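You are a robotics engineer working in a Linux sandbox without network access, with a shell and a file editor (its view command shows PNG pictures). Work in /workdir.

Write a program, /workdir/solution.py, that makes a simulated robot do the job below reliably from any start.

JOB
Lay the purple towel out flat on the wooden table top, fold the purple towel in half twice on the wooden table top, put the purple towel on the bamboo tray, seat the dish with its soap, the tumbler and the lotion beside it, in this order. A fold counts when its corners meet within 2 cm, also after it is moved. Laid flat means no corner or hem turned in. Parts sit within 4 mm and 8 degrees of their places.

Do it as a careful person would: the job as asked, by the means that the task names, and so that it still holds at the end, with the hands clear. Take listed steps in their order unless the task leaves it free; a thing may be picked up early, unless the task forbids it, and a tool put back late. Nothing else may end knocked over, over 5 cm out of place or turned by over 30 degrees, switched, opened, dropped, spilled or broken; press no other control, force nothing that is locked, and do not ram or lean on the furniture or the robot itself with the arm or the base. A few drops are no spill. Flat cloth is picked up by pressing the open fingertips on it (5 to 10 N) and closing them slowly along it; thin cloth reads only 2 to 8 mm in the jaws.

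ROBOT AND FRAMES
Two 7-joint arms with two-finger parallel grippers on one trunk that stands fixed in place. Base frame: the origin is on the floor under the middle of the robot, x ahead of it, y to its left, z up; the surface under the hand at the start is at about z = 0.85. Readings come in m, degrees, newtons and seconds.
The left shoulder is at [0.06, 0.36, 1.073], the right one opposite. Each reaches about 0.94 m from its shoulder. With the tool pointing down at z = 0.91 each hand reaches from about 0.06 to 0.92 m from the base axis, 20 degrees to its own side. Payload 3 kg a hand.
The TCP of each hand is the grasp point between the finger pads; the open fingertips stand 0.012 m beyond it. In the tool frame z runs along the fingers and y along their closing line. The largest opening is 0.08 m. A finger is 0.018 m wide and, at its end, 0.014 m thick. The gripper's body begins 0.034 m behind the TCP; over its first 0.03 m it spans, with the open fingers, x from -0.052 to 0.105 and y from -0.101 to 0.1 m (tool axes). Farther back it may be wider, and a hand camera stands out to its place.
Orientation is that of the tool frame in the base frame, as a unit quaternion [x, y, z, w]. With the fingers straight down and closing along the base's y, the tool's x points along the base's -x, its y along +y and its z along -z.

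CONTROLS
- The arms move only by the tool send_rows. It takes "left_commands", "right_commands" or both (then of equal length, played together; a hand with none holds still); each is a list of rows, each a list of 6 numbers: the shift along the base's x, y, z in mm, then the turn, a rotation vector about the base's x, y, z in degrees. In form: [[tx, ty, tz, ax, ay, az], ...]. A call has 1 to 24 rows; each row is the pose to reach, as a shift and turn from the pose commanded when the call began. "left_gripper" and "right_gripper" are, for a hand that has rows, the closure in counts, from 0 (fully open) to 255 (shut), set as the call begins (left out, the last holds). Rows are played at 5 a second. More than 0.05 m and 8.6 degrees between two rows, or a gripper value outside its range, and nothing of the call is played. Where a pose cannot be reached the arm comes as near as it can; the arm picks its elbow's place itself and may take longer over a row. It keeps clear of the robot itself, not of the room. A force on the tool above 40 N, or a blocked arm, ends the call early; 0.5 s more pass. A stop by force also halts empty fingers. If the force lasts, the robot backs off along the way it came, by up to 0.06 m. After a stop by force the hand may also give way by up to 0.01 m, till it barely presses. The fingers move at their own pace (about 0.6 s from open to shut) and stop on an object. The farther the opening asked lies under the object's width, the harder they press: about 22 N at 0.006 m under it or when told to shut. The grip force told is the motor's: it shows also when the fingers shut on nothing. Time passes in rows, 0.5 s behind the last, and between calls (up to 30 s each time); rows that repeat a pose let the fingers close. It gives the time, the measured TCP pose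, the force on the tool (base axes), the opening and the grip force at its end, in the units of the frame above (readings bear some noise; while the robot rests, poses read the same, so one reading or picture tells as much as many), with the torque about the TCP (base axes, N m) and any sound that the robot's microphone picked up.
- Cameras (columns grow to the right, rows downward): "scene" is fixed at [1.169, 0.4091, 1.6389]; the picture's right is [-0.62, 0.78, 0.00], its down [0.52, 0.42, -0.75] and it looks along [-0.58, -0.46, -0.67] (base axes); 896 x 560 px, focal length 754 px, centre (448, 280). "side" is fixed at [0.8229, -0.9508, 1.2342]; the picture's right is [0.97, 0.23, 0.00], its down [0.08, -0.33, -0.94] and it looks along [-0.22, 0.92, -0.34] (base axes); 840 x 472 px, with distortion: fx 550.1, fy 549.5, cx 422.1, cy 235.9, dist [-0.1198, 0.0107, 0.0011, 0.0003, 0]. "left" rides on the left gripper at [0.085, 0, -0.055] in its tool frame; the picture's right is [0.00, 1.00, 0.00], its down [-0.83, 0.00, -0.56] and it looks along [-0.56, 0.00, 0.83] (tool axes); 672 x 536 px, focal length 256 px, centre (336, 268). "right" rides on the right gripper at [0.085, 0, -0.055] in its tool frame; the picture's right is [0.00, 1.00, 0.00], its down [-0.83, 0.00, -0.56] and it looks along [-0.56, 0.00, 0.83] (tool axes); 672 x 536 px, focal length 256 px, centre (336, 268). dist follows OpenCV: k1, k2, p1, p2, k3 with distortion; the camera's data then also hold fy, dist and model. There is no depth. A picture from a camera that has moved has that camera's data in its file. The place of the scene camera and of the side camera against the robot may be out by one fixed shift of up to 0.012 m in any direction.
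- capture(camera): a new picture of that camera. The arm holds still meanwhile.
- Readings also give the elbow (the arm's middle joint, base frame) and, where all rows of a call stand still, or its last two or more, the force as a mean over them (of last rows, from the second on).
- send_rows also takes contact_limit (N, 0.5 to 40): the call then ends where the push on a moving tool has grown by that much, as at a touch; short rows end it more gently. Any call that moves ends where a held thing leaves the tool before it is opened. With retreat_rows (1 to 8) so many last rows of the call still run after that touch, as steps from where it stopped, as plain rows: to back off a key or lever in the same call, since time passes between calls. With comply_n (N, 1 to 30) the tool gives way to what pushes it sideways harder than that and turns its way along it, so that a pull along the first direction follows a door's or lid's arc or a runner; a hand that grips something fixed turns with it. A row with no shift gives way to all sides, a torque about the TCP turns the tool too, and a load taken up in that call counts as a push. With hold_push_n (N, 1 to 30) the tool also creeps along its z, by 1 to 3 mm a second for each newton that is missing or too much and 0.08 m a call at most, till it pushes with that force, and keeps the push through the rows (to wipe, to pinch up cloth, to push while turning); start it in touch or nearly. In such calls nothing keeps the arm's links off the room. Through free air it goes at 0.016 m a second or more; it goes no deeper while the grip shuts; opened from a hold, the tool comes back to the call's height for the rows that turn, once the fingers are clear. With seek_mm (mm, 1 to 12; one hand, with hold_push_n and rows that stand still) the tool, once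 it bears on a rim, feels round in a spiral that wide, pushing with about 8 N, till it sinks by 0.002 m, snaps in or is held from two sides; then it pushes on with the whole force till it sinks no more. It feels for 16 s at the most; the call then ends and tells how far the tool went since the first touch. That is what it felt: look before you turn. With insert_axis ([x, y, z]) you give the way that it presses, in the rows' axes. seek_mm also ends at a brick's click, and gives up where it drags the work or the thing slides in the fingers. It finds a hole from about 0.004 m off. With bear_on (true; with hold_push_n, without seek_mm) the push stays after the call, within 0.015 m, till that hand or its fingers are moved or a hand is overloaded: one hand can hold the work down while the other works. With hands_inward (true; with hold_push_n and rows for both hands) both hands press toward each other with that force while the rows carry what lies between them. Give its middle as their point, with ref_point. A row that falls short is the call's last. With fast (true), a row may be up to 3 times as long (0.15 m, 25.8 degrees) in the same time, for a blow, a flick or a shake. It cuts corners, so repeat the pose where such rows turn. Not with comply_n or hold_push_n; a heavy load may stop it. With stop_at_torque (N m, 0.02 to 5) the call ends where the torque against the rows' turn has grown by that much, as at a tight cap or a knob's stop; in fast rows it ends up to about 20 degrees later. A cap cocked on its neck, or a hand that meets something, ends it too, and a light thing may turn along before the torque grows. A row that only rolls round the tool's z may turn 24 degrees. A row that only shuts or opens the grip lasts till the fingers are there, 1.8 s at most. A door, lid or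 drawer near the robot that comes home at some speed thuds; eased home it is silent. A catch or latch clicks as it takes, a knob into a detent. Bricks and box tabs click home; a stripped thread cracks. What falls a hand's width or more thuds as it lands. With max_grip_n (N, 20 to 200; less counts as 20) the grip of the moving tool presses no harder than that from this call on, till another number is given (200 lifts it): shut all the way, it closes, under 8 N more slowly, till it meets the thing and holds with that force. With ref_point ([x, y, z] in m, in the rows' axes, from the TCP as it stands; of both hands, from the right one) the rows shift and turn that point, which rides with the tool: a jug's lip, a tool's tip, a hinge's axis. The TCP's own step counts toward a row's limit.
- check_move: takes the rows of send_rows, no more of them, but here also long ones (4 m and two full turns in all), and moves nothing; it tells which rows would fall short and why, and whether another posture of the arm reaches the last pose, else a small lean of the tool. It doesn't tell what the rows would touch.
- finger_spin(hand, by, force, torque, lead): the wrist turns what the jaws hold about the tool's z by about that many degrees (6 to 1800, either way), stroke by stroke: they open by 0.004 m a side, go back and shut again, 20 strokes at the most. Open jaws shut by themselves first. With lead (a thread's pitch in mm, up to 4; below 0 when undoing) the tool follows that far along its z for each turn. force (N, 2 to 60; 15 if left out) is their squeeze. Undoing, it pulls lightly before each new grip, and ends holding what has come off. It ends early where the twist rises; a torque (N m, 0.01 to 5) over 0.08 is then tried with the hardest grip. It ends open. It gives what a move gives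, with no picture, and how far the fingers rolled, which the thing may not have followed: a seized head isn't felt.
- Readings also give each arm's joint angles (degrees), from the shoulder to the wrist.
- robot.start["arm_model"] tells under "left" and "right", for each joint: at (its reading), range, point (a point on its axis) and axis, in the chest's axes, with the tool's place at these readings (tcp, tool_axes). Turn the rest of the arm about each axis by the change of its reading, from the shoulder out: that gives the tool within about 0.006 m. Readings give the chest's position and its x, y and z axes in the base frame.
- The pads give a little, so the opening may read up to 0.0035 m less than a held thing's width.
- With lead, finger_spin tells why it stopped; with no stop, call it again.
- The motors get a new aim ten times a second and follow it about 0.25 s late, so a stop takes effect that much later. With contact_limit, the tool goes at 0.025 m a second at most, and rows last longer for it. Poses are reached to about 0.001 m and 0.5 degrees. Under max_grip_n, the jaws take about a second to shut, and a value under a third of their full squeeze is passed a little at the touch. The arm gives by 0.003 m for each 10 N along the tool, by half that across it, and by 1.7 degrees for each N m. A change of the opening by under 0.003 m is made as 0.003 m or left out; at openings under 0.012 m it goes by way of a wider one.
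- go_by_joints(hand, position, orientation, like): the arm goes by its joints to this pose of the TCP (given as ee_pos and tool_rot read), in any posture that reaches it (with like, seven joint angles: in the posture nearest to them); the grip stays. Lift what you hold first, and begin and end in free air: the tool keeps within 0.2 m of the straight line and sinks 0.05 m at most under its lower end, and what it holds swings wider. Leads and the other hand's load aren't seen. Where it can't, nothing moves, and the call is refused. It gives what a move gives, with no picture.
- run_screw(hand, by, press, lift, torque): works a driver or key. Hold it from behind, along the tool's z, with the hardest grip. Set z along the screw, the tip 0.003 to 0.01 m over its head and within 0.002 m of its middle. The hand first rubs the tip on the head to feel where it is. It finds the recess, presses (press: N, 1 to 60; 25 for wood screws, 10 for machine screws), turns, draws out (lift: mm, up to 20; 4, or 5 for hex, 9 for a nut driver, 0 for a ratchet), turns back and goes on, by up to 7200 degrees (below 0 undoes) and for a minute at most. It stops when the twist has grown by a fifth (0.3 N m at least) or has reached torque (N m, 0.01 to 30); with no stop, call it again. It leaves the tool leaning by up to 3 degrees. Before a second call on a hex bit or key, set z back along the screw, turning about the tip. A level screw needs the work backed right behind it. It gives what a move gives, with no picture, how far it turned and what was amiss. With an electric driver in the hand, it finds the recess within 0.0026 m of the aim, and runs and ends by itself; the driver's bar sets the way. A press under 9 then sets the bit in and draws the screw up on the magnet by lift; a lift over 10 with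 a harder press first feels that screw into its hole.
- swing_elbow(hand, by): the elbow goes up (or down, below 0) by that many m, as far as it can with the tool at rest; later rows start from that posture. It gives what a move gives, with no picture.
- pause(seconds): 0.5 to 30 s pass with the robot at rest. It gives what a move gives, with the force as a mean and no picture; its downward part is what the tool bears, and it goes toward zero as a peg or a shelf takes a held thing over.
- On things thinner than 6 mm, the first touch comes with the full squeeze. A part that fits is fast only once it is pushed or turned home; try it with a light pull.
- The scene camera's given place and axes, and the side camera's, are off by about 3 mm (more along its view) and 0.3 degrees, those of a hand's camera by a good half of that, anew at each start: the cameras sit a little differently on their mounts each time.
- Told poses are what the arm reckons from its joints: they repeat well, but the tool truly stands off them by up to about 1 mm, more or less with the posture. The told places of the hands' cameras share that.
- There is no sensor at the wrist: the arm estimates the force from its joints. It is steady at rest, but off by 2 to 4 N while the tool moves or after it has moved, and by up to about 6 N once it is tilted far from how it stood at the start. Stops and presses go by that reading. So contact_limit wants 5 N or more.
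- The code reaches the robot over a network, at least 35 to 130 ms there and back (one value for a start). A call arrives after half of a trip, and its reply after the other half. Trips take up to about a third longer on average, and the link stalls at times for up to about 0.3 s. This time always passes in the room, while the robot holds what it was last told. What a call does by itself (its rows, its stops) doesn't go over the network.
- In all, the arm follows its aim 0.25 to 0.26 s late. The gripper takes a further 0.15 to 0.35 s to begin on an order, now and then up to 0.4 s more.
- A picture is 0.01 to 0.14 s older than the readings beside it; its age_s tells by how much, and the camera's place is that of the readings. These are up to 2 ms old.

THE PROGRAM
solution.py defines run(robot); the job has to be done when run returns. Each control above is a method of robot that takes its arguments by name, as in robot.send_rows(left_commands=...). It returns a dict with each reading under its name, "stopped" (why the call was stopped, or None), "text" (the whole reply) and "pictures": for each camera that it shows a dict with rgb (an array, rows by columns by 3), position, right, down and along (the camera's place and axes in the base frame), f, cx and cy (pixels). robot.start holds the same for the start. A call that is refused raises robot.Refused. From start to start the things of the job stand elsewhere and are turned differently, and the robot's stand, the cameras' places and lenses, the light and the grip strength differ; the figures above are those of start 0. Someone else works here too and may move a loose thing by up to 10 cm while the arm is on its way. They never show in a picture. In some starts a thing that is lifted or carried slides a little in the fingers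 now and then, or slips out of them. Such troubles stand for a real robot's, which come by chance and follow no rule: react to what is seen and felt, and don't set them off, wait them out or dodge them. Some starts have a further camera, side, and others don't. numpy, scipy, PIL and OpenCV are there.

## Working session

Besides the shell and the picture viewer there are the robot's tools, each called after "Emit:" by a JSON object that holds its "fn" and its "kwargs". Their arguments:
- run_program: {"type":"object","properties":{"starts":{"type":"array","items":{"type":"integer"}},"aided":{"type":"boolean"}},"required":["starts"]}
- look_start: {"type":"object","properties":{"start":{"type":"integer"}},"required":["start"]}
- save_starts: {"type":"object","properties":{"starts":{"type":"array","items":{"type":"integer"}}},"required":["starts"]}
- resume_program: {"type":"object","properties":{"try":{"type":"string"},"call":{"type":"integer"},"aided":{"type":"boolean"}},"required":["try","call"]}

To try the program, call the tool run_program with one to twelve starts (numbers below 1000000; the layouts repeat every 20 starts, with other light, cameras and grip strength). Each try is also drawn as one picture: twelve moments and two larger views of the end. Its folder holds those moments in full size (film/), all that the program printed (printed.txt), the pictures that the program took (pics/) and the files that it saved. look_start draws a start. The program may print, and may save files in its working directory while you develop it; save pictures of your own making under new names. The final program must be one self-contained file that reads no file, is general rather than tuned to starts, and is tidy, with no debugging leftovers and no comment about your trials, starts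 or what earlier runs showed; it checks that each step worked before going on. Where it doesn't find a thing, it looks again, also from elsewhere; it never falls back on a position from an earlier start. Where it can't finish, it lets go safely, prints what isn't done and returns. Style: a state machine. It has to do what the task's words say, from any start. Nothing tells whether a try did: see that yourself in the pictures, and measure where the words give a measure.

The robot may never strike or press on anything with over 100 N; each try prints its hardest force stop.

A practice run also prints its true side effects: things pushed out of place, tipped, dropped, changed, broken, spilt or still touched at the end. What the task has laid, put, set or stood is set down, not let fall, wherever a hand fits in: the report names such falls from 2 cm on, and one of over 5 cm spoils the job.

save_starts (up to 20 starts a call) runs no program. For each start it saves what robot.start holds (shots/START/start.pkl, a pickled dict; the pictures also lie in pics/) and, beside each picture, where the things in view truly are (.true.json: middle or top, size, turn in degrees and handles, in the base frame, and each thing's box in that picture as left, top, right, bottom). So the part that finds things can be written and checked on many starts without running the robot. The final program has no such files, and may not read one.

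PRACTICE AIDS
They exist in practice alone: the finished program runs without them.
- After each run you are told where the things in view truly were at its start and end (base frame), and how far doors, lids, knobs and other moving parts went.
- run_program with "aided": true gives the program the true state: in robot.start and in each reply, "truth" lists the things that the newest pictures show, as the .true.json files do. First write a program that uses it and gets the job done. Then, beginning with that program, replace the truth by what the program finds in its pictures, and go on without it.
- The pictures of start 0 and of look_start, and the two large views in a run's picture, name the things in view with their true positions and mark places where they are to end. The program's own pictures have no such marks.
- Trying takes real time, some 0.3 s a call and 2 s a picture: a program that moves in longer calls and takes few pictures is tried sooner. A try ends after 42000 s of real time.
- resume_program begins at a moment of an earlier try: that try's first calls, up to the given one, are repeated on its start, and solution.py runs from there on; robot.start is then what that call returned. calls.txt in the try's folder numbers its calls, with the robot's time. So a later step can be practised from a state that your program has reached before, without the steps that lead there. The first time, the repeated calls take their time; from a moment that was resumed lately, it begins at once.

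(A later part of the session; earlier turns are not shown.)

```bash
cd /workdir && sed -n 400,745p src/f_job.py
```

```text
        views = self.see_from_both_sides(0.18, self.lane, 1)
        towel = self.towel
        self.depth = dict.fromkeys(BOTH, TOWEL_LENGTH - 0.003)
        if not towel.lies_open:
            raise StepFailed("the towel did not open")
        if towel.corners[:, 0].min() < self.edge:
            self.draw_to(-0.035, 1)
            return self.check_flat
        full_size = towel.area > 0.91 * TOWEL_AREA and towel.measures(TOWEL_LENGTH, TOWEL_WIDTH, 0.025)
        if full_size and not towel.stands_up(views, LAYER):
            self.done("lay the towel flat")
            return self.fold_once
        self.depth = {hand: towel.hem(FAR)[hand][0] - towel.hem(NEAR)[hand][0] for hand in BOTH}
        return self.turn_over if self.smoothed else self.smooth_towel

    def smooth_towel(self):
        """Drawing the towel back pulls out rucks at its far corners."""
        self.draw_to(-0.008, 1)
        self.smoothed = True
        return self.check_flat

    def turn_over(self):
        """Lays the towel out anew, held by its near hem."""
        self.take_near_hem(1, 0.16)
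        self.lay_out()
        self.let_hem_down(BOTH, AHEAD)
        self.smoothed = False
        return self.check_flat

    def fold_once(self):
        self.fold_over(TOWEL_LENGTH, 1)
        if not self.towel.measures(TOWEL_LENGTH / 2, TOWEL_WIDTH, 0.02):
            raise StepFailed("the first fold is not even")
        self.done("fold it once")
        return self.turn_strip

    def turn_strip(self):
        """Turns the strip so that one of its ends stands out over the table's edge."""
        edge, y = self.edge, self.near_lane
        start = {LEFT: Pose(self.towel.centre, 2 * LAYER, bearing(self.towel.ahead))}
        self.arms.move({**at_height(start, 0.085), RIGHT: Pose(vec(edge + 0.11, self.lane - 0.33), 0.18, 90)})
        self.hover(start, FULL_OPENING, 2 * LAYER)
        pivot, end = vec(edge + 0.195, y + 0.07), vec(edge + TOWEL_WIDTH / 2 - OVERHANG - 0.002, y)
        way = [Pose(pivot, 0, -25), Pose(pivot, 0, -65), Pose(end + [0.04, 0], 0, -92), Pose(end, 0, -92)]
        self.slide(start, [{LEFT: pose} for pose in way], FULL_OPENING)
        self.see_from_both_sides(0.12, y, 2)
        if not self.towel.measures(TOWEL_WIDTH, TOWEL_LENGTH / 2, 0.035):
            raise StepFailed("the strip did not turn")
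        return self.fold_twice

    def fold_twice(self):
        self.fold_over(TOWEL_WIDTH, 2)
        if not self.towel.measures(TOWEL_WIDTH / 2, TOWEL_LENGTH / 2, 0.025):
            raise StepFailed("the second fold is not even")
        self.done("fold it twice")
        return self.draw_packet

    def draw_packet(self):
        """Turns and slides the packet till the open end with its corners stands out over the table's edge."""
        edge, y, towel = self.edge, self.near_lane, self.towel
        pivot, end = vec(edge + 0.135, y + 0.03), vec(edge + max(towel.size) / 2 - PACKET_OVERHANG, y + 0.01)
        turn = [Pose(pivot, 0, 60), Pose(pivot, 0, -2)] if towel.size[0] < towel.size[1] else []
        start = {RIGHT: Pose(towel.centre, 4 * LAYER, bearing(towel.ahead) + 90 * bool(turn))}
        self.arms.move({LEFT: Pose(vec(edge + 0.16, y + 0.28), 0.17, -90), **at_height(start, 0.1)})
        self.hover(start, FULL_OPENING, 3 * LAYER)
        self.slide(start, [{RIGHT: pose} for pose in (*turn, Pose(end, 0, -2))], FULL_OPENING)
        self.see_towel({RIGHT: Pose(vec(edge + 0.04, y), 0.15, 45)}, 3 * LAYER)
        arrived = all(abs(out - PACKET_OVERHANG) < 0.012 for out in self.overhang(4).values())
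        return self.carry_towel if arrived and self.towel.size[0] > self.towel.size[1] else self.draw_packet

    def over_bay(self, ahead, height, lean=0, beside=0.0):
        """The right hand over the bay, with its jaws closing along the tray's x."""
        xy = self.tray.of([*(Tray.BAY + [ahead, beside]), 0])[:2]
        return Pose(xy, height, self.tray.yaw + 90, lean * heading(self.tray.yaw))

    def carry_towel(self):
        """Takes all layers near the corners and draws the packet into the bay over the far wall, which combs it."""
        arms, edge = self.arms, self.edge

        def stations(path):
            return [reachable({RIGHT: self.over_bay(*step, beside=-0.009)}) for step in path]

        x, y = np.mean(list(self.towel.hem(NEAR).values()), axis=0) - [0, 0.015]
        self.scoop({RIGHT: vec(x, y)}, NO_TOE, 4)
        arms.move({RIGHT: Pose(vec(edge + 0.03, y), 0.08, 90, 35 * AHEAD)},
                  {RIGHT: Pose(vec(edge + 0.11, y), 0.21, 90, 20 * AHEAD)}, step=0.02)
        arms.move(stations(INTO_BAY)[0], step=0.03)
        self.check_held([RIGHT])
        self.find_tray(self.look(RIGHT))
        arms.move(*stations(INTO_BAY[1:]), step=0.015)
        arms.stay([RIGHT], jaws=0.06)
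        arms.move(*stations(OUT_OF_BAY), step=0.02)
        return self.check_bay

    def check_bay(self):
        view, = self.see_towel({RIGHT: self.over_bay(0, 0.17)}, 4 * LAYER)
        self.find_tray(view)
        if np.any(abs(np.sort(self.towel.size) - [TOWEL_WIDTH / 2, TOWEL_LENGTH / 2]) > 0.05):
            print("the folds have come apart")
            self.todo = STEPS[1:]
            return None
        local = self.tray.turn.inv().apply(lift(self.towel.border, 0) - self.tray.origin)[:, :2] - Tray.BAY
        off_centre = np.linalg.norm(local.min(axis=0) + local.max(axis=0)) / 2
        if np.all(abs(local) < Tray.BAY_SIZE / 2 + 0.01) and off_centre < 0.02:
            self.done("put it on the tray")
            return self.find_item
        return self.centre_packet

    def centre_packet(self):
        start = reachable({RIGHT: Pose(self.towel.centre, Tray.FLOOR + 4 * LAYER, self.tray.yaw + 90)})
        self.hover(start, FULL_OPENING, 4 * LAYER)
        self.slide(start, [{RIGHT: self.over_bay(0, 0)}], FULL_OPENING)
        return self.check_bay

    # ------------------------------------------------------------ handling the goods

    @property
    def item(self):
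        """The one that is next to be seated."""
        return GOODS[-len(self.todo)]

    def seat_of(self, item):
        if item is SOAP:
            dish = self.places.get(DISH)
            xy = dish.xy if dish and self.is_seated(DISH, dish) else self.seat_of(DISH).xy
            return Place.upright(xy, Tray.FLOOR + RIB_HEIGHT, self.tray.yaw)
        spot = {DISH: Tray.DISH_SEAT, TUMBLER: Tray.TUMBLER_SEAT, LOTION: Tray.LOTION_SEAT}[item]
        return Place.upright(self.tray.of([*spot, 0])[:2], Tray.FLOOR, self.tray.yaw)

    def is_seated(self, item, place, leniency=1):
        seat = self.seat_of(item)
        turn = 0 if item.is_round else abs(wrap(place.yaw - seat.yaw, 180))
        return max(np.linalg.norm(place.origin - seat.origin) / 0.0035, turn / 6) < leniency

    def blocks(self, but=()):
        others = [Block.around(item, place) for item, place in self.places.items() if item not in but]
        return tray_blocks(self.tray) + others

    def go_over(self, pose, height, **options):
        """Takes the right hand there without going below that height."""
        over = [at_height({RIGHT: end}, height) for end in (self.arms.pose[RIGHT], pose) if end.height < height - 0.005]
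        self.arms.move(*over, reachable({RIGHT: pose}), **options)

    def take(self, grasp):
        """Grips the item and notes its place in the tool's axes."""
        arms, item = self.arms, grasp.item
        place = self.places[item]
        pose = grasp.pose(place, grasp.pick_yaw)
        over = max(place.height + item.size[2] + 0.03, pose.height + 0.045)
        self.go_over(pose.at(over), 0.12, jaws=grasp.width + 0.02)
        view = self.look(RIGHT)
        place, met, _ = fit(item, place, [view], item.slack(0.005, 0.1, 0.002), (5, 3, 2))
        if met < 0.5 or met < 0.8 and item.likeness(view, place.origin[None], place.yaw)[0] < 0.1:
            raise StepFailed(f"the {item.name} is no longer there")
        place = standing_place(item, place, [view, self.overview])
        pose = grasp.pose(place, grasp.pick_yaw)
        arms.move(at_height({RIGHT: pose}, place.height + item.size[2] + 0.02), jaws=grasp.width + grasp.gap)
        arms.try_move({RIGHT: pose}, step=0.02, contact_limit=8)
        if arms.pose[RIGHT].height > pose.height + 0.003:
            self.failed_grasps.append(grasp)
            raise StepFailed(f"the hand met something over the {item.name}")
        arms.stay([RIGHT], 2, jaws=0)
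        if abs(arms.opening(RIGHT) - grasp.width + 0.001) > 0.004:
            arms.stay([RIGHT], jaws=max(grasp.width + grasp.gap, arms.opening(RIGHT) + 0.004))
            self.failed_grasps.append(grasp)
            raise StepFailed(f"the jaws did not close on the {item.name}")
        del self.places[item]
        self.grasp = grasp
        self.note_held(Place.upright(place.xy, place.height, arms.pose[RIGHT].yaw) if item.is_round else place)

    def note_held(self, place):
        """The jaws centre what they hold, so only its place along the pads is taken from the picture."""
        pose = self.arms.pose[RIGHT]
        inward = pose.rotation.inv()
        self.held = Place(inward.apply(place.origin - pose.point) * [1, 0, 1], inward * place.turn)

    def check_grasp(self):
        """The item may have slid down till the jaws hold a narrower part of it; the hand then rises by as much."""
        arms, old = self.arms, self.grasp
        fitting = [grasp for grasp in grasps_of(old.item) if grasp.turn == old.turn
                   and grasp.above_foot >= old.above_foot and abs(arms.opening(RIGHT) - grasp.width) < 0.006]
        if not fitting:
            raise StepFailed(f"the {old.item.name} slipped out")
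        self.grasp = replace(old, above_foot=fitting[0].above_foot, width=fitting[0].width)
        slid = self.grasp.above_foot - old.above_foot
        if slid:
            self.held = self.held.nudged(vec(0, 0, -slid, 0, 0, 0))
            arms.move(arms.raised([RIGHT], slid))

    def holding(self):
        pose = self.arms.pose[RIGHT]
        return Place(in_hand(pose, self.held.origin), pose.rotation * self.held.turn)

    def pose_for(self, place, near_yaw):
        """The tool's pose that brings what it holds to this place."""
        turn = place.turn * self.held.turn.inv()
        return Pose.measured(place.origin - turn.apply(self.held.origin), turn.as_quat(), near_yaw)

    def carry_to(self, pose):
        """Carries the held item there, as low as the things on the way allow."""
        load = np.vstack([hand_points(self.grasp.width), self.held.of(np.vstack(self.grasp.item.parts))])
        height = passing_height(self.arms.pose[RIGHT].moved(up=0.02), pose, load, self.blocks())
        self.go_over(pose, height, step=0.03)

    def lower_to(self, goal):
        """Lowers the held item till it stands; True if it got all the way down."""
        self.arms.try_move({RIGHT: goal.moved(up=-0.004)}, step=0.004, contact_limit=5)
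        return self.is_down(goal)

    def is_down(self, goal):
        return self.arms.pose[RIGHT].height < goal.height + 0.0018

    def release(self):
        arms = self.arms
        arms.stay([RIGHT], jaws=self.grasp.width + NARROW_GAP)
        arms.move(arms.raised([RIGHT], 0.03), at_height({RIGHT: arms.pose[RIGHT]}, 0.125), step=0.03)

    # ------------------------------------------------------------ the goods

    def find_item(self):
        """Looks over both trays, and from other places too if the next item isn't seen standing."""
        item, y = self.item, self.tray.xy[1]
        grid = Grid(vec(self.edge, y - 0.35), vec(self.edge + 0.42, y + 0.36), 0.003)
        for shape in (item, TOPPLED.get(item)):
            self.places.pop(shape, None)
        seated = [place.xy for other, place in self.places.items()
                  if item is not SOAP and other in GOODS[:GOODS.index(item)]]
        views = []
        for x, beside, height in ((0.13, -0.06, 0.22), (0.12, 0.14, 0.28), (0.22, -0.16, 0.26)):
            self.go_over(Pose(vec(self.edge + x, y + beside), height), 0.13, jaws=FULL_OPENING)
            self.overview = self.look(RIGHT)
            views.append(self.overview)
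            self.find_tray(self.overview)
            for other in GOODS[GOODS.index(item):]:
                place = locate(other, self.overview, grid, seated)[1]
                if place:
                    self.places[other] = place
            if item in self.places:
                return self.check_seat if self.is_seated(item, self.places[item]) else self.take_item
        if item in TOPPLED:
            (score, place), self.overview = max(((locate(TOPPLED[item], view, grid, seated), view) for view in views),
                                                key=lambda found: found[0][0])
            if score > 0.5:
                self.places[TOPPLED[item]] = place
                return self.stand_up
        raise StepFailed(f"the {item.name} is not to be seen")

    def stand_up(self):
        """A toppled item is first laid on the bare table. There it is taken aslant and swung upright."""
        arms, item = self.arms, TOPPLED[self.item]
        place, spot = self.places[item], Place.upright((self.edge + 0.13, self.tray.xy[1] + 0.25), 0, 130)
        if np.linalg.norm(place.xy - spot.xy) > 0.03 or abs(wrap(place.yaw - spot.yaw)) > 20:
            self.take(plan_grasp(item, place, spot, self.blocks([item]), self.failed_grasps))
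            goal = self.pose_for(spot, 40)
            self.carry_to(goal.moved(up=0.015))
            self.lower_to(goal)
            self.release()
            return self.find_item
        self.take(replace(grasps_of(item)[0], pitch=20, pick_yaw=spot.yaw, gap=WIDE_GAP))
        upright = spot.turn * Rotation.from_euler("y", 90, degrees=True)
        goal = self.pose_for(Place(spot.origin - upright.apply([TOPPLED_GRIP, 0, item.size[2] / 2]), upright), spot.yaw)
        arms.move(arms.raised([RIGHT], 0.06), {RIGHT: goal.moved(up=0.03)}, {RIGHT: goal.moved(up=0.012)}, step=0.03)
        self.lower_to(goal)
        arms.stay([RIGHT], 2, jaws=self.grasp.width + 0.02)
        back = goal.moved(0.05 * heading(spot.yaw), 0.02)
        arms.move({RIGHT: back}, reachable({RIGHT: Pose(back.xy, 0.16, spot.yaw)}), step=0.03)
        return self.find_item

    def take_item(self):
        item = self.item
        blocks = self.blocks((item, DISH) if item is SOAP else (item,))
        self.take(plan_grasp(item, self.places[item], self.seat_of(item), blocks, self.failed_grasps))
        return self.put_item

    def put_item(self):
        """Looks at the seat and at the item in the jaws, and lowers it; if it lands on the rim, again."""
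        arms, item = self.arms, self.item
        rim = {DISH: 0.006, SOAP: 0.009, TUMBLER: 0.008, LOTION: 0.014}[item]
        self.carry_to(self.grasp.pose(self.seat_of(item), self.grasp.seat_yaw).moved(up=rim + 0.008))
        for attempt in range(4):
            self.check_grasp()
            view = self.look(RIGHT)
            self.tray = fit(TRAY, self.tray, [view], on_level(0.003, 0.01), (4, 3, 2))[0]
            seen, met = held_place(item, view, self.holding(), 0.002 if attempt else 0.0004)
            if met > 0.44 and (np.linalg.norm(seen.origin - self.holding().origin) > 0.003 or attempt):
                self.note_held(seen)
            seat, yaw = self.seat_of(item), self.holding().yaw
            yaw = yaw if item.is_round else wrap(seat.yaw, 180, yaw)
            goal = self.pose_for(Place.upright(seat.xy, seat.height, yaw), arms.pose[RIGHT].yaw)
            arms.move({RIGHT: goal.moved(up=rim + 0.003)}, dwell=1)
            if not self.lower_to(goal) and item in (DISH, TUMBLER) and attempt:
                arms.stay([RIGHT], 3, hold_push_n=8, seek_mm=4, insert_axis=[0, 0, -1])
            if self.is_down(goal):
                break
            arms.move({RIGHT: goal.moved(up=rim + 0.008)})
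        else:
            self.lower_to(goal)
        self.release()
        self.rubbed_in = False
        return self.check_seat

    def rub_dish_in(self):
        """Moves the dish round its seat under the fingertips, so that a side that rests on the rim drops in."""
        yaw, seat = self.arms.pose[RIGHT].yaw, self.seat_of(DISH)
        over_ribs = Tray.FLOOR + RIB_HEIGHT + 0.007
        start, end = (self.grasp.pose(place, yaw).at(over_ribs) for place in (self.places[DISH], seat))
        self.go_over(start.at(0.07), 0.1, jaws=0, dwell=3)
        way = [end, *(end.moved(0.0028 * heading(angle)) for angle in range(-30, 391, 30)), end, end]
        self.slide({RIGHT: start}, [{RIGHT: pose} for pose in way], 0)
        self.rubbed_in = True
        return self.check_seat

    def check_seat(self):
        item, yaw = self.item, self.arms.pose[RIGHT].yaw
        self.go_over(Pose(self.seat_of(item).xy + 0.04 * heading(yaw), 0.135, yaw), 0.12, jaws=FULL_OPENING)
        view = self.look(RIGHT)
        self.find_tray(view)
        place, met, _ = fit(item, self.seat_of(item), [view], item.slack(0.004, 0.1, 0.0005), (4, 3, 2))
        if met < 0.45:
            raise StepFailed(f"the {item.name} is not in its place")
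        self.places[item] = place
        if item is DISH and not self.rubbed_in and self.is_seated(item, place, 3):
            return self.rub_dish_in
        if not self.is_seated(item, place):
            print(f"the {item.name} does not sit right")
            self.overview = view
            return self.take_item
        self.done("seat the " + item.name)
        return self.find_item if self.todo else self.review

    def review(self):
        """A last look: what was put in place must still be there."""
        self.go_over(Pose(self.tray.xy - [0.03, 0.03], 0.2), 0.13)
        view = self.look(RIGHT)
        self.find_tray(view)
        for item in (SOAP, TUMBLER, LOTION):
            seat = self.seat_of(item)
            if item.likeness(view, seat.origin[None], seat.yaw)[0] < 0.1:
                self.todo = STEPS[STEPS.index("seat the " + item.name):]
                return self.find_item
        return None


def run(robot):
    job = Job(robot)
    job.run(job.survey)
```

```bash
cd /workdir && cat dev/wrap.py dev/log.py && ls runs | tail -15 && ls runs/041_start172
```

```text
# ---------------------------------------------------------------- dev wrapper
import traceback, time as _time
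def print(*a): log('  P', *a)
GOODS_ANYWAY = False
_N = [0]; _TAG = ['start']
_look = Job.look
def _pic(self, hand):
    self.arms.come_to_rest(); r = self.robot.capture(camera=hand); _N[0] += 1
    a = self.arms.reply
    log('PIC', _N[0], _TAG[0], hand, 'open', '%.4f' % self.arms.opening(hand), json.dumps(dict(tcp=list(map(float, a[hand + '_ee_pos'])), q=list(map(float, a[hand + '_tool_rot'])), mount=list(map(float, self.mount[hand])), truth=r.get('truth', []))))
    self.last_truth = r
    for t in r.get('truth', []): self.seen[t['name']] = t
    v = View(r['pictures'][hand], self.arms.pose[hand], self.arms.opening(hand), self.mount[hand], self.wood[hand]); self.wood[hand] = v.wood
    return v
Job.look = _pic
Job.seen = {}
def towel_line(job):
    t = job.seen.get('purple towel')
    if not t or 'own_corners' not in t: return ''
    c = np.array(t['own_corners']); d = lambda i, j: np.linalg.norm(c[i] - c[j])
    return 'c0 %s rel %s d01 %.0f d32 %.0f max %.0f' % (mm(c[0] - [job.edge or 0, 0, TABLE_Z]), [mm(c[k] - c[0]) for k in (1, 2, 3)], 1000 * d(0, 1), 1000 * d(3, 2), 1000 * max(d(i, j) for i in range(4) for j in range(4))) + ' xy %.0f' % (1000 * max(np.linalg.norm((c[i] - c[j])[:2]) for i in range(4) for j in range(4))) + ' top %.0f open %.2f' % (1000 * t['top_z'] - 850, t['lies_open']) + (' sides %s' % mm(job.towel.sides) if job.towel else '')
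def goods_line(job):
    out = []
    for it, n in ((DISH, 'ribbed soap dish'), (SOAP, 'guest soap'), (TUMBLER, 'teal tumbler'), (LOTION, 'guest lotion bottle')):
        t, tr = job.seen.get(n), job.seen.get('bamboo guest tray')
        if t and tr: out.append('%s %s y%.0f' % (it.name, m1(np.array(t['centre']) - [*tr['centre'][:2], TABLE_Z]), t['yaw']))
    return ' | '.join(out)
def _state(name):
    f = getattr(Job, name)
    def g(self):
        _TAG[0] = name; t0 = self.arms.reply['time']; ok = False
        try:
            r = f(self); ok = True
            return r
        finally:
            log('S', name, 'ok' if ok else 'FAIL', 't%.0f-%.0f' % (t0, self.arms.reply['time']), goods_line(self) if name in GOODS_STATES else towel_line(self), 'J', *[np.round(self.arms.reply[h + '_joint angles']).astype(int).tolist() for h in BOTH])
    g.__name__ = name
    setattr(Job, name, g)
GOODS_STATES = ('find_item', 'stand_up', 'take_item', 'put_item', 'check_seat', 'review', 'rub_dish_in')
for _n in ('survey', 'bring_towel', 'spread_towel', 'fold_once', 'turn_strip', 'fold_twice', 'draw_packet', 'carry_towel', 'size_up', 'check_flat', 'smooth_towel', 'turn_over', 'check_bay', 'centre_packet') + GOODS_STATES: _state(_n)
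_pinch = Job.pinch
def _lp(self, grips, jaws, force, *a, **k):
    r = _pinch(self, grips, jaws, force, *a, **k); log('   pinch', jaws, [m1(self.arms.opening(h)) for h in grips]); return r
Job.pinch = _lp
def _after(name, f):
    g = getattr(Job, name)
    def h(self, *a, **k):
        try: return g(self, *a, **k)
        finally: log('   ' + name, f(self))
    setattr(Job, name, h)
_ops = lambda j: [m1(j.arms.opening(h)) for h in BOTH]
_after('pinch_top_layer', _ops)
_after('scoop', lambda j: '%s hem %s %s J %s' % (_ops(j), [mm(list(j.overhang(n).values())) for n in (1, 2)], towel_line(j), [np.round(j.arms.reply[h + '_joint angles']).astype(int).tolist() for h in BOTH]))
_after('draw_to', lambda j: mm(list(j.overhang(2).values())))
_after('take', lambda j: '%s F %s' % (m1(j.arms.opening(RIGHT)), j.arms.reply['right_grasp_force']))
_pg = plan_grasp
def plan_grasp(*a):
    g = _pg(*a); log('   grasp', g.item.name, 'h', g.above_foot, 'p', g.pitch, '%.0f>%.0f' % (g.pick_yaw, g.seat_yaw), 'gap', g.gap); return g
_hp = held_place
def held_place(item, view, expected, *a):
    p, met = _hp(item, view, expected, *a); log('   held', item.name, 'met %.2f' % met, 'off', m1(p.origin - expected.origin), 'tilt %.1f' % p.tilt); return p, met
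_lt = Job.lower_to
def _llt(self, goal):
    r = _lt(self, goal); log('   lower', m1(self.arms.pose[RIGHT].point - goal.point), r); return r
Job.lower_to = _llt
def run(robot):
    job = Job(robot); log('start', start_id(robot))
    try: job.run(job.survey)
    except Exception: log(traceback.format_exc())
    log('cpu %.0f' % _time.process_time())


def log(*a):
    with open('log.txt', 'a') as f: f.write(' '.join(str(x) for x in a) + '\n')
def mm(v): return np.round(np.array(v) * 1000).astype(int).tolist()
def m1(v): return np.round(np.array(v) * 1000, 1).tolist()
def truth(r, name):
    for t in r.get('truth', []):
        if t['name'] == name: return t
_send = Arms.send
def _logged(self, rows, jaws=None, **o):
    ok = _send(self, rows, jaws, **o)
    if not ok: log('   !!', 't%.0f' % self.reply['time'], (self.reply['stopped'] or '')[:90], [l[:200] for l in self.reply['text'].split('\n') if 'out of reach' in l])
    return ok
Arms.send = _logged
038_start142
039_start142
040_start142
041_start160
041_start161
041_start162
041_start163
041_start165
041_start167
041_start170
041_start172
041_start173
041_start174
041_start177
041_start178
calls.txt
film
film.png
log.txt
pics
printed.txt
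solution.py
```

```bash
cd /workdir && cat src/b_view.py src/d_towel.py
```

```text
# ---------------------------------------------------------------- pictures

def lift(xy, height):
    """Points on a level at this height over the table."""
    xy = np.asarray(xy, float)
    return np.concatenate([xy, np.full((*xy.shape[:-1], 1), TABLE_Z + height)], -1)


def box(xs, ys, zs):
    return np.array([(x, y, z) for x in xs for y in ys for z in zs], float)


def ramp(values, zero, one):
    return np.clip((values - zero) / (one - zero), 0, 1)


def sample(image, pixels):
    """The image between its pixels; zero outside it."""
    places = [pixels[..., 1] - 0.5, pixels[..., 0] - 0.5]
    return ndimage.map_coordinates(image, places, order=1)


@dataclass(frozen=True)
class Grid:
    """Square cells over a patch of the table; rows run along x and columns along y."""
    low: np.ndarray
    high: np.ndarray
    cell: float

    def points(self, height):
        xs, ys = (np.arange(a, b, self.cell) for a, b in zip(self.low, self.high))
        return lift(np.stack(np.meshgrid(xs, ys, indexing="ij"), -1), height)

    def xy(self, cells):
        return self.low + self.cell * np.asarray(cells)


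class View:
    """A picture of a hand's camera, with how much each pixel looks like each material."""

    def __init__(self, picture, hand_pose, opening, mount, wood):
        self.told_position = np.asarray(picture["position"], float)
        self.told_axes = np.array([picture["right"], picture["down"], picture["along"]], float)
        self.focal, self.centre = picture["f"], vec(picture["cx"], picture["cy"])
        self.remount(mount)
        self.clear = self.beside_hand(picture["rgb"].shape[:2], hand_pose, opening)
        self.colour = cv2.GaussianBlur(picture["rgb"].astype(np.float32), (0, 0), 0.7)
        colour = np.log(self.colour + 4)
        channels = np.array([colour[..., 0] - colour[..., 1], colour[..., 2] - colour[..., 1], colour[..., 1]])
        self.wood = self.find_wood(channels) if wood is None else wood
        self.looks = self.materials(*(channels - self.wood[:, None, None]))

    def remount(self, mount):
        """Corrects the told camera by a shift and a turn in its own axes."""
        self.position = self.told_position + mount[:3] @ self.told_axes
        self.axes = Rotation.from_rotvec(mount[3:]).as_matrix() @ self.told_axes

    def project(self, points):
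        local = (points - self.position) @ self.axes.T
        return self.centre + self.focal * local[..., :2] / np.maximum(local[..., 2:], 1e-3)

    def at(self, material, points):
        return sample(self.looks[material], self.project(points))

    def sees(self, points):
        return sample(self.clear, self.project(points)) > 0.99

    def beside_hand(self, size, hand_pose, opening):
        parts = [box((-0.028, 0.024), (-0.1, 0.1), (-0.036, -0.05))]
        for side in (-1, 1):
            parts.append(np.vstack([
                box((-0.009, 0.009), side * (opening / 2 + vec(-0.001, 0.015)), (0.0115,)),
                box((-0.01, 0.011), side * (opening / 2 + vec(-0.001, 0.03)), (-0.034,))]))
        clear = np.ones(size, np.float32)
        for part in parts:
            pixels = self.project(hand_pose.point + hand_pose.rotation.apply(part))
            cv2.fillConvexPoly(clear, cv2.convexHull(pixels.astype(np.int32)), 0)
        return clear

    def find_wood(self, channels):
        """The colour of the table top, in a picture that shows much of it."""
        red, blue, _ = channels
        wood = (red > 0.08) & (red < 0.5) & (blue < -0.27) & (self.clear > 0)
        return np.median(channels[:, wood if wood.mean() > 0.02 else self.clear > 0], axis=1)

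    @staticmethod
    def materials(red, blue, light):
        """The channels are logarithms, relative to the wood: red and blue over green, and green."""
        teal = ramp(red, -0.24, -0.42)
        peach = (ramp(blue + red, 0.08, 0.16) * ramp(red, -0.09, -0.04)
                 * ramp(blue, 0.04, 0.1) * ramp(blue, 0.45, 0.35))
        pale = ramp(red, -0.05, -0.08) * ramp(light, -0.15, 0.05) * ramp(blue + red, 0.36, 0.28) * (1 - teal)
        return {
            "light": light,
            "warmth": red - blue,
            "wood": ramp(blue - red - 0.5 * np.maximum(light, -0.3), 0.28, 0.18),
            "purple": ramp(np.minimum(0.95 * blue, blue + 1.2 * red), 0.22, 0.42),
            "teal": np.maximum(teal, ramp(light, -1.8, -2.4) * ramp(red, 0.0, -0.15)),
            "cream": pale * ramp(blue - red + 0.25 * light, 0.1, 0.17) * ramp(blue - 0.3 * light, 0.27, 0.21),
            "soap": (ramp(red + 0.42 * blue, 0.02, -0.02) * ramp(blue - 0.3 * np.maximum(light, 0), 0.24, 0.16)
                     * ramp(light, -1.0, -0.6) * (1 - teal)),
            "white": pale * ramp(blue, 0.2, 0.27),
            "peach": peach,
            "lotion": np.maximum(peach, pale * ramp(blue, 0.04, 0.12))}


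# ---------------------------------------------------------------- the towel in the pictures

TOWEL_LENGTH, TOWEL_WIDTH = 0.36, 0.3
TOWEL_AREA = TOWEL_LENGTH * TOWEL_WIDTH
NEAR, FAR = -1, 1


@dataclass(frozen=True)
class Outline:
    """The towel from above. Ahead is the one of its two axes that lies closer to x."""
    border: np.ndarray
    area: float
    whole: bool

    @property
    def ahead(self):
        return heading(wrap(cv2.minAreaRect(self.border.astype(np.float32))[2], 90))

    def corner(self, far, left):
        """The outermost point toward a corner; far and left are 1 or -1."""
        out = self.border @ (far * self.ahead + left * left_of(self.ahead))
        return self.border[out > out.max() - 0.001].mean(axis=0)

    @property
    def corners(self):
        """Near right, far right, far left, near left."""
        return np.array([self.corner(*signs) for signs in ((-1, -1), (1, -1), (1, 1), (-1, 1))])

    @property
    def centre(self):
        return np.array(cv2.minAreaRect(self.border.astype(np.float32))[0])

    @property
    def size(self):
        return vec(np.ptp(self.border @ self.ahead), np.ptp(self.border @ left_of(self.ahead)))

    @property
    def sides(self):
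        """The lengths of the right, far, left and near sides."""
        return np.linalg.norm(self.corners - np.roll(self.corners, -1, 0), axis=1)

    @property
    def lies_open(self):
        """True if at least one side is unfolded to its whole length."""
        return self.area > 0.7 * TOWEL_AREA or self.area > 0.55 * TOWEL_AREA and self.size.max() > TOWEL_LENGTH - 0.03

    def measures(self, depth, width, tolerance, either_way=False):
        """True if the sides that run ahead have this depth and the others this width."""
        fits = np.all(abs(self.sides - [depth, width] * 2) < tolerance)
        return bool(fits) or either_way and self.measures(width, depth, tolerance)

    def hem(self, end):
        """For each hand, the point just inside its corner on the hem at the NEAR or FAR end."""
        ys = {RIGHT: self.corner(end, -1)[1] + 0.022, LEFT: self.corner(end, 1)[1] - 0.024}
        return {hand: vec(end * np.max(end * self.border[abs(self.border[:, 1] - y) < 0.005, 0]), y)
                for hand, y in ys.items()}

    def meeting_point(self, end, layers):
        """The point of a hem that a fold lays on the other hem's, and the way across that hem.

        A towel that is folded once has all its corners on the right.
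        """
        right, left = self.corner(end, -1), self.corner(end, 1)
        if layers == 1:
            return (right + left) / 2, -left_of(unit(left - right))
        return right, unit(self.corners[[1, 2]].sum(axis=0) - self.corners[[0, 3]].sum(axis=0))

    def moved(self, by):
        return replace(self, border=self.border + by)

    def widened(self, by):
        """The border, moved outward by this much."""
        loop = self.border[::5]
        away = outward(np.roll(loop, -3, 0) - np.roll(loop, 3, 0) + 1e-9)
        return loop + by * away * np.sign(np.sum(away * (loop - self.centre)))

    def still_there(self, views, height, table_edge_x):
        """True if these close views show cloth just inside the outline and none well outside it."""
        for by in (-0.012, 0.03):
            points = lift(self.widened(by), height)
            points = points[points[:, 0] > table_edge_x + 0.01]
            close = [points[view.sees(points) & (np.linalg.norm(points - view.position, axis=1) < 0.24)]
                     for view in views]
            purple = np.concatenate([view.at("purple", some) > 0.5 for view, some in zip(views, close)])
            if len(purple) > 20 and np.mean(purple == (by < 0)) < 0.85:
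                return False
        return True

    def stands_up(self, views, height):
        """True if one of the views shows cloth well outside the outline, as where a corner is raised."""
        outside = lift(self.widened(0.014), height)
        return any(np.sum(view.sees(outside) & (view.at("purple", outside) > 0.5)) >= 2 for view in views)


def towel_outline(views, grid, height):
    """The largest purple patch; each spot is judged by the camera that is most nearly over it."""
    points = grid.points(height)
    weights = [view.sees(points) / np.linalg.norm(points - view.position, axis=-1) ** 8 for view in views]
    purple = sum(w * view.at("purple", points) for w, view in zip(weights, views)) / (sum(weights) + 1e-9)
    patch = cv2.morphologyEx((purple > 0.5).astype(np.uint8), cv2.MORPH_OPEN, np.ones((2, 2), np.uint8), anchor=(0, 0))
    contours = cv2.findContours(((purple > 0.5) & (cv2.dilate(patch, np.ones((5, 5), np.uint8)) > 0)).astype(np.uint8),
                                cv2.RETR_EXTERNAL, cv2.CHAIN_APPROX_NONE)[0]
    if not contours:
        return None
    cells = max(contours, key=cv2.contourArea)
    area = cv2.contourArea(cells) * grid.cell ** 2
    if area < 0.008:
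        return None
    cells = cells[:, 0, ::-1]
    unknown = ndimage.maximum_filter(sum(weights) == 0, 5, mode="constant", cval=True)
    return Outline(grid.xy(cells), area, not unknown[cells[:, 0], cells[:, 1]].any())


def best_path(gain):
    """The column in each row that gives the greatest sum, moving one column a row at most."""
    totals = [gain[0]]
    for row in gain[1:]:
        totals.append(row + ndimage.maximum_filter1d(totals[-1], 3))
    path = [int(totals[-1].argmax())]
    for total in totals[-2::-1]:
        low = max(0, path[-1] - 1)
        path.append(low + int(total[low:path[-1] + 2].argmax()))
    return np.array(path[::-1])


def top_hem(view, outline, height):
    """Points along the free hem on top of the bundle, right to left. It casts a shadow on its far side."""
    ahead, left = outline.ahead, left_of(outline.ahead)
    along, across = np.arange(-0.19, 0.19, 0.002), np.arange(-0.09, 0.09, 0.001)
    xy = outline.centre + along[:, None, None] * left + across[None, :, None] * ahead
    light, purple = view.at("light", lift(xy, height)), view.at("purple", lift(xy, height)) > 0.5
    inside = ndimage.binary_erosion(ndimage.binary_closing(purple, np.ones((3, 5))), np.ones((1, 7)))
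    share = np.cumsum(purple, axis=1) / np.maximum(purple.sum(axis=1, keepdims=True), 1)
    step = -ndimage.gaussian_filter(light, (1.2, 1.0), order=(0, 1))
    gain = np.where(inside & (share > 0.45), np.clip(step, 0, 0.04), 0)
    path = best_path(gain)
    rows = np.arange(len(path))
    on_top = np.flatnonzero(purple[rows, np.maximum(path - 5, 0)])
    evidence = gain[rows, path]
    if len(on_top) < 100 or np.mean(evidence[on_top] > 0.01) < 0.5:
        return None
    curve = np.polyfit(along, across[path], 4, w=evidence)
    line = outline.centre + along[:, None] * left + np.polyval(curve, along)[:, None] * ahead
    return line[view.at("purple", lift(line - 0.004 * ahead, height)) > 0.5]
```

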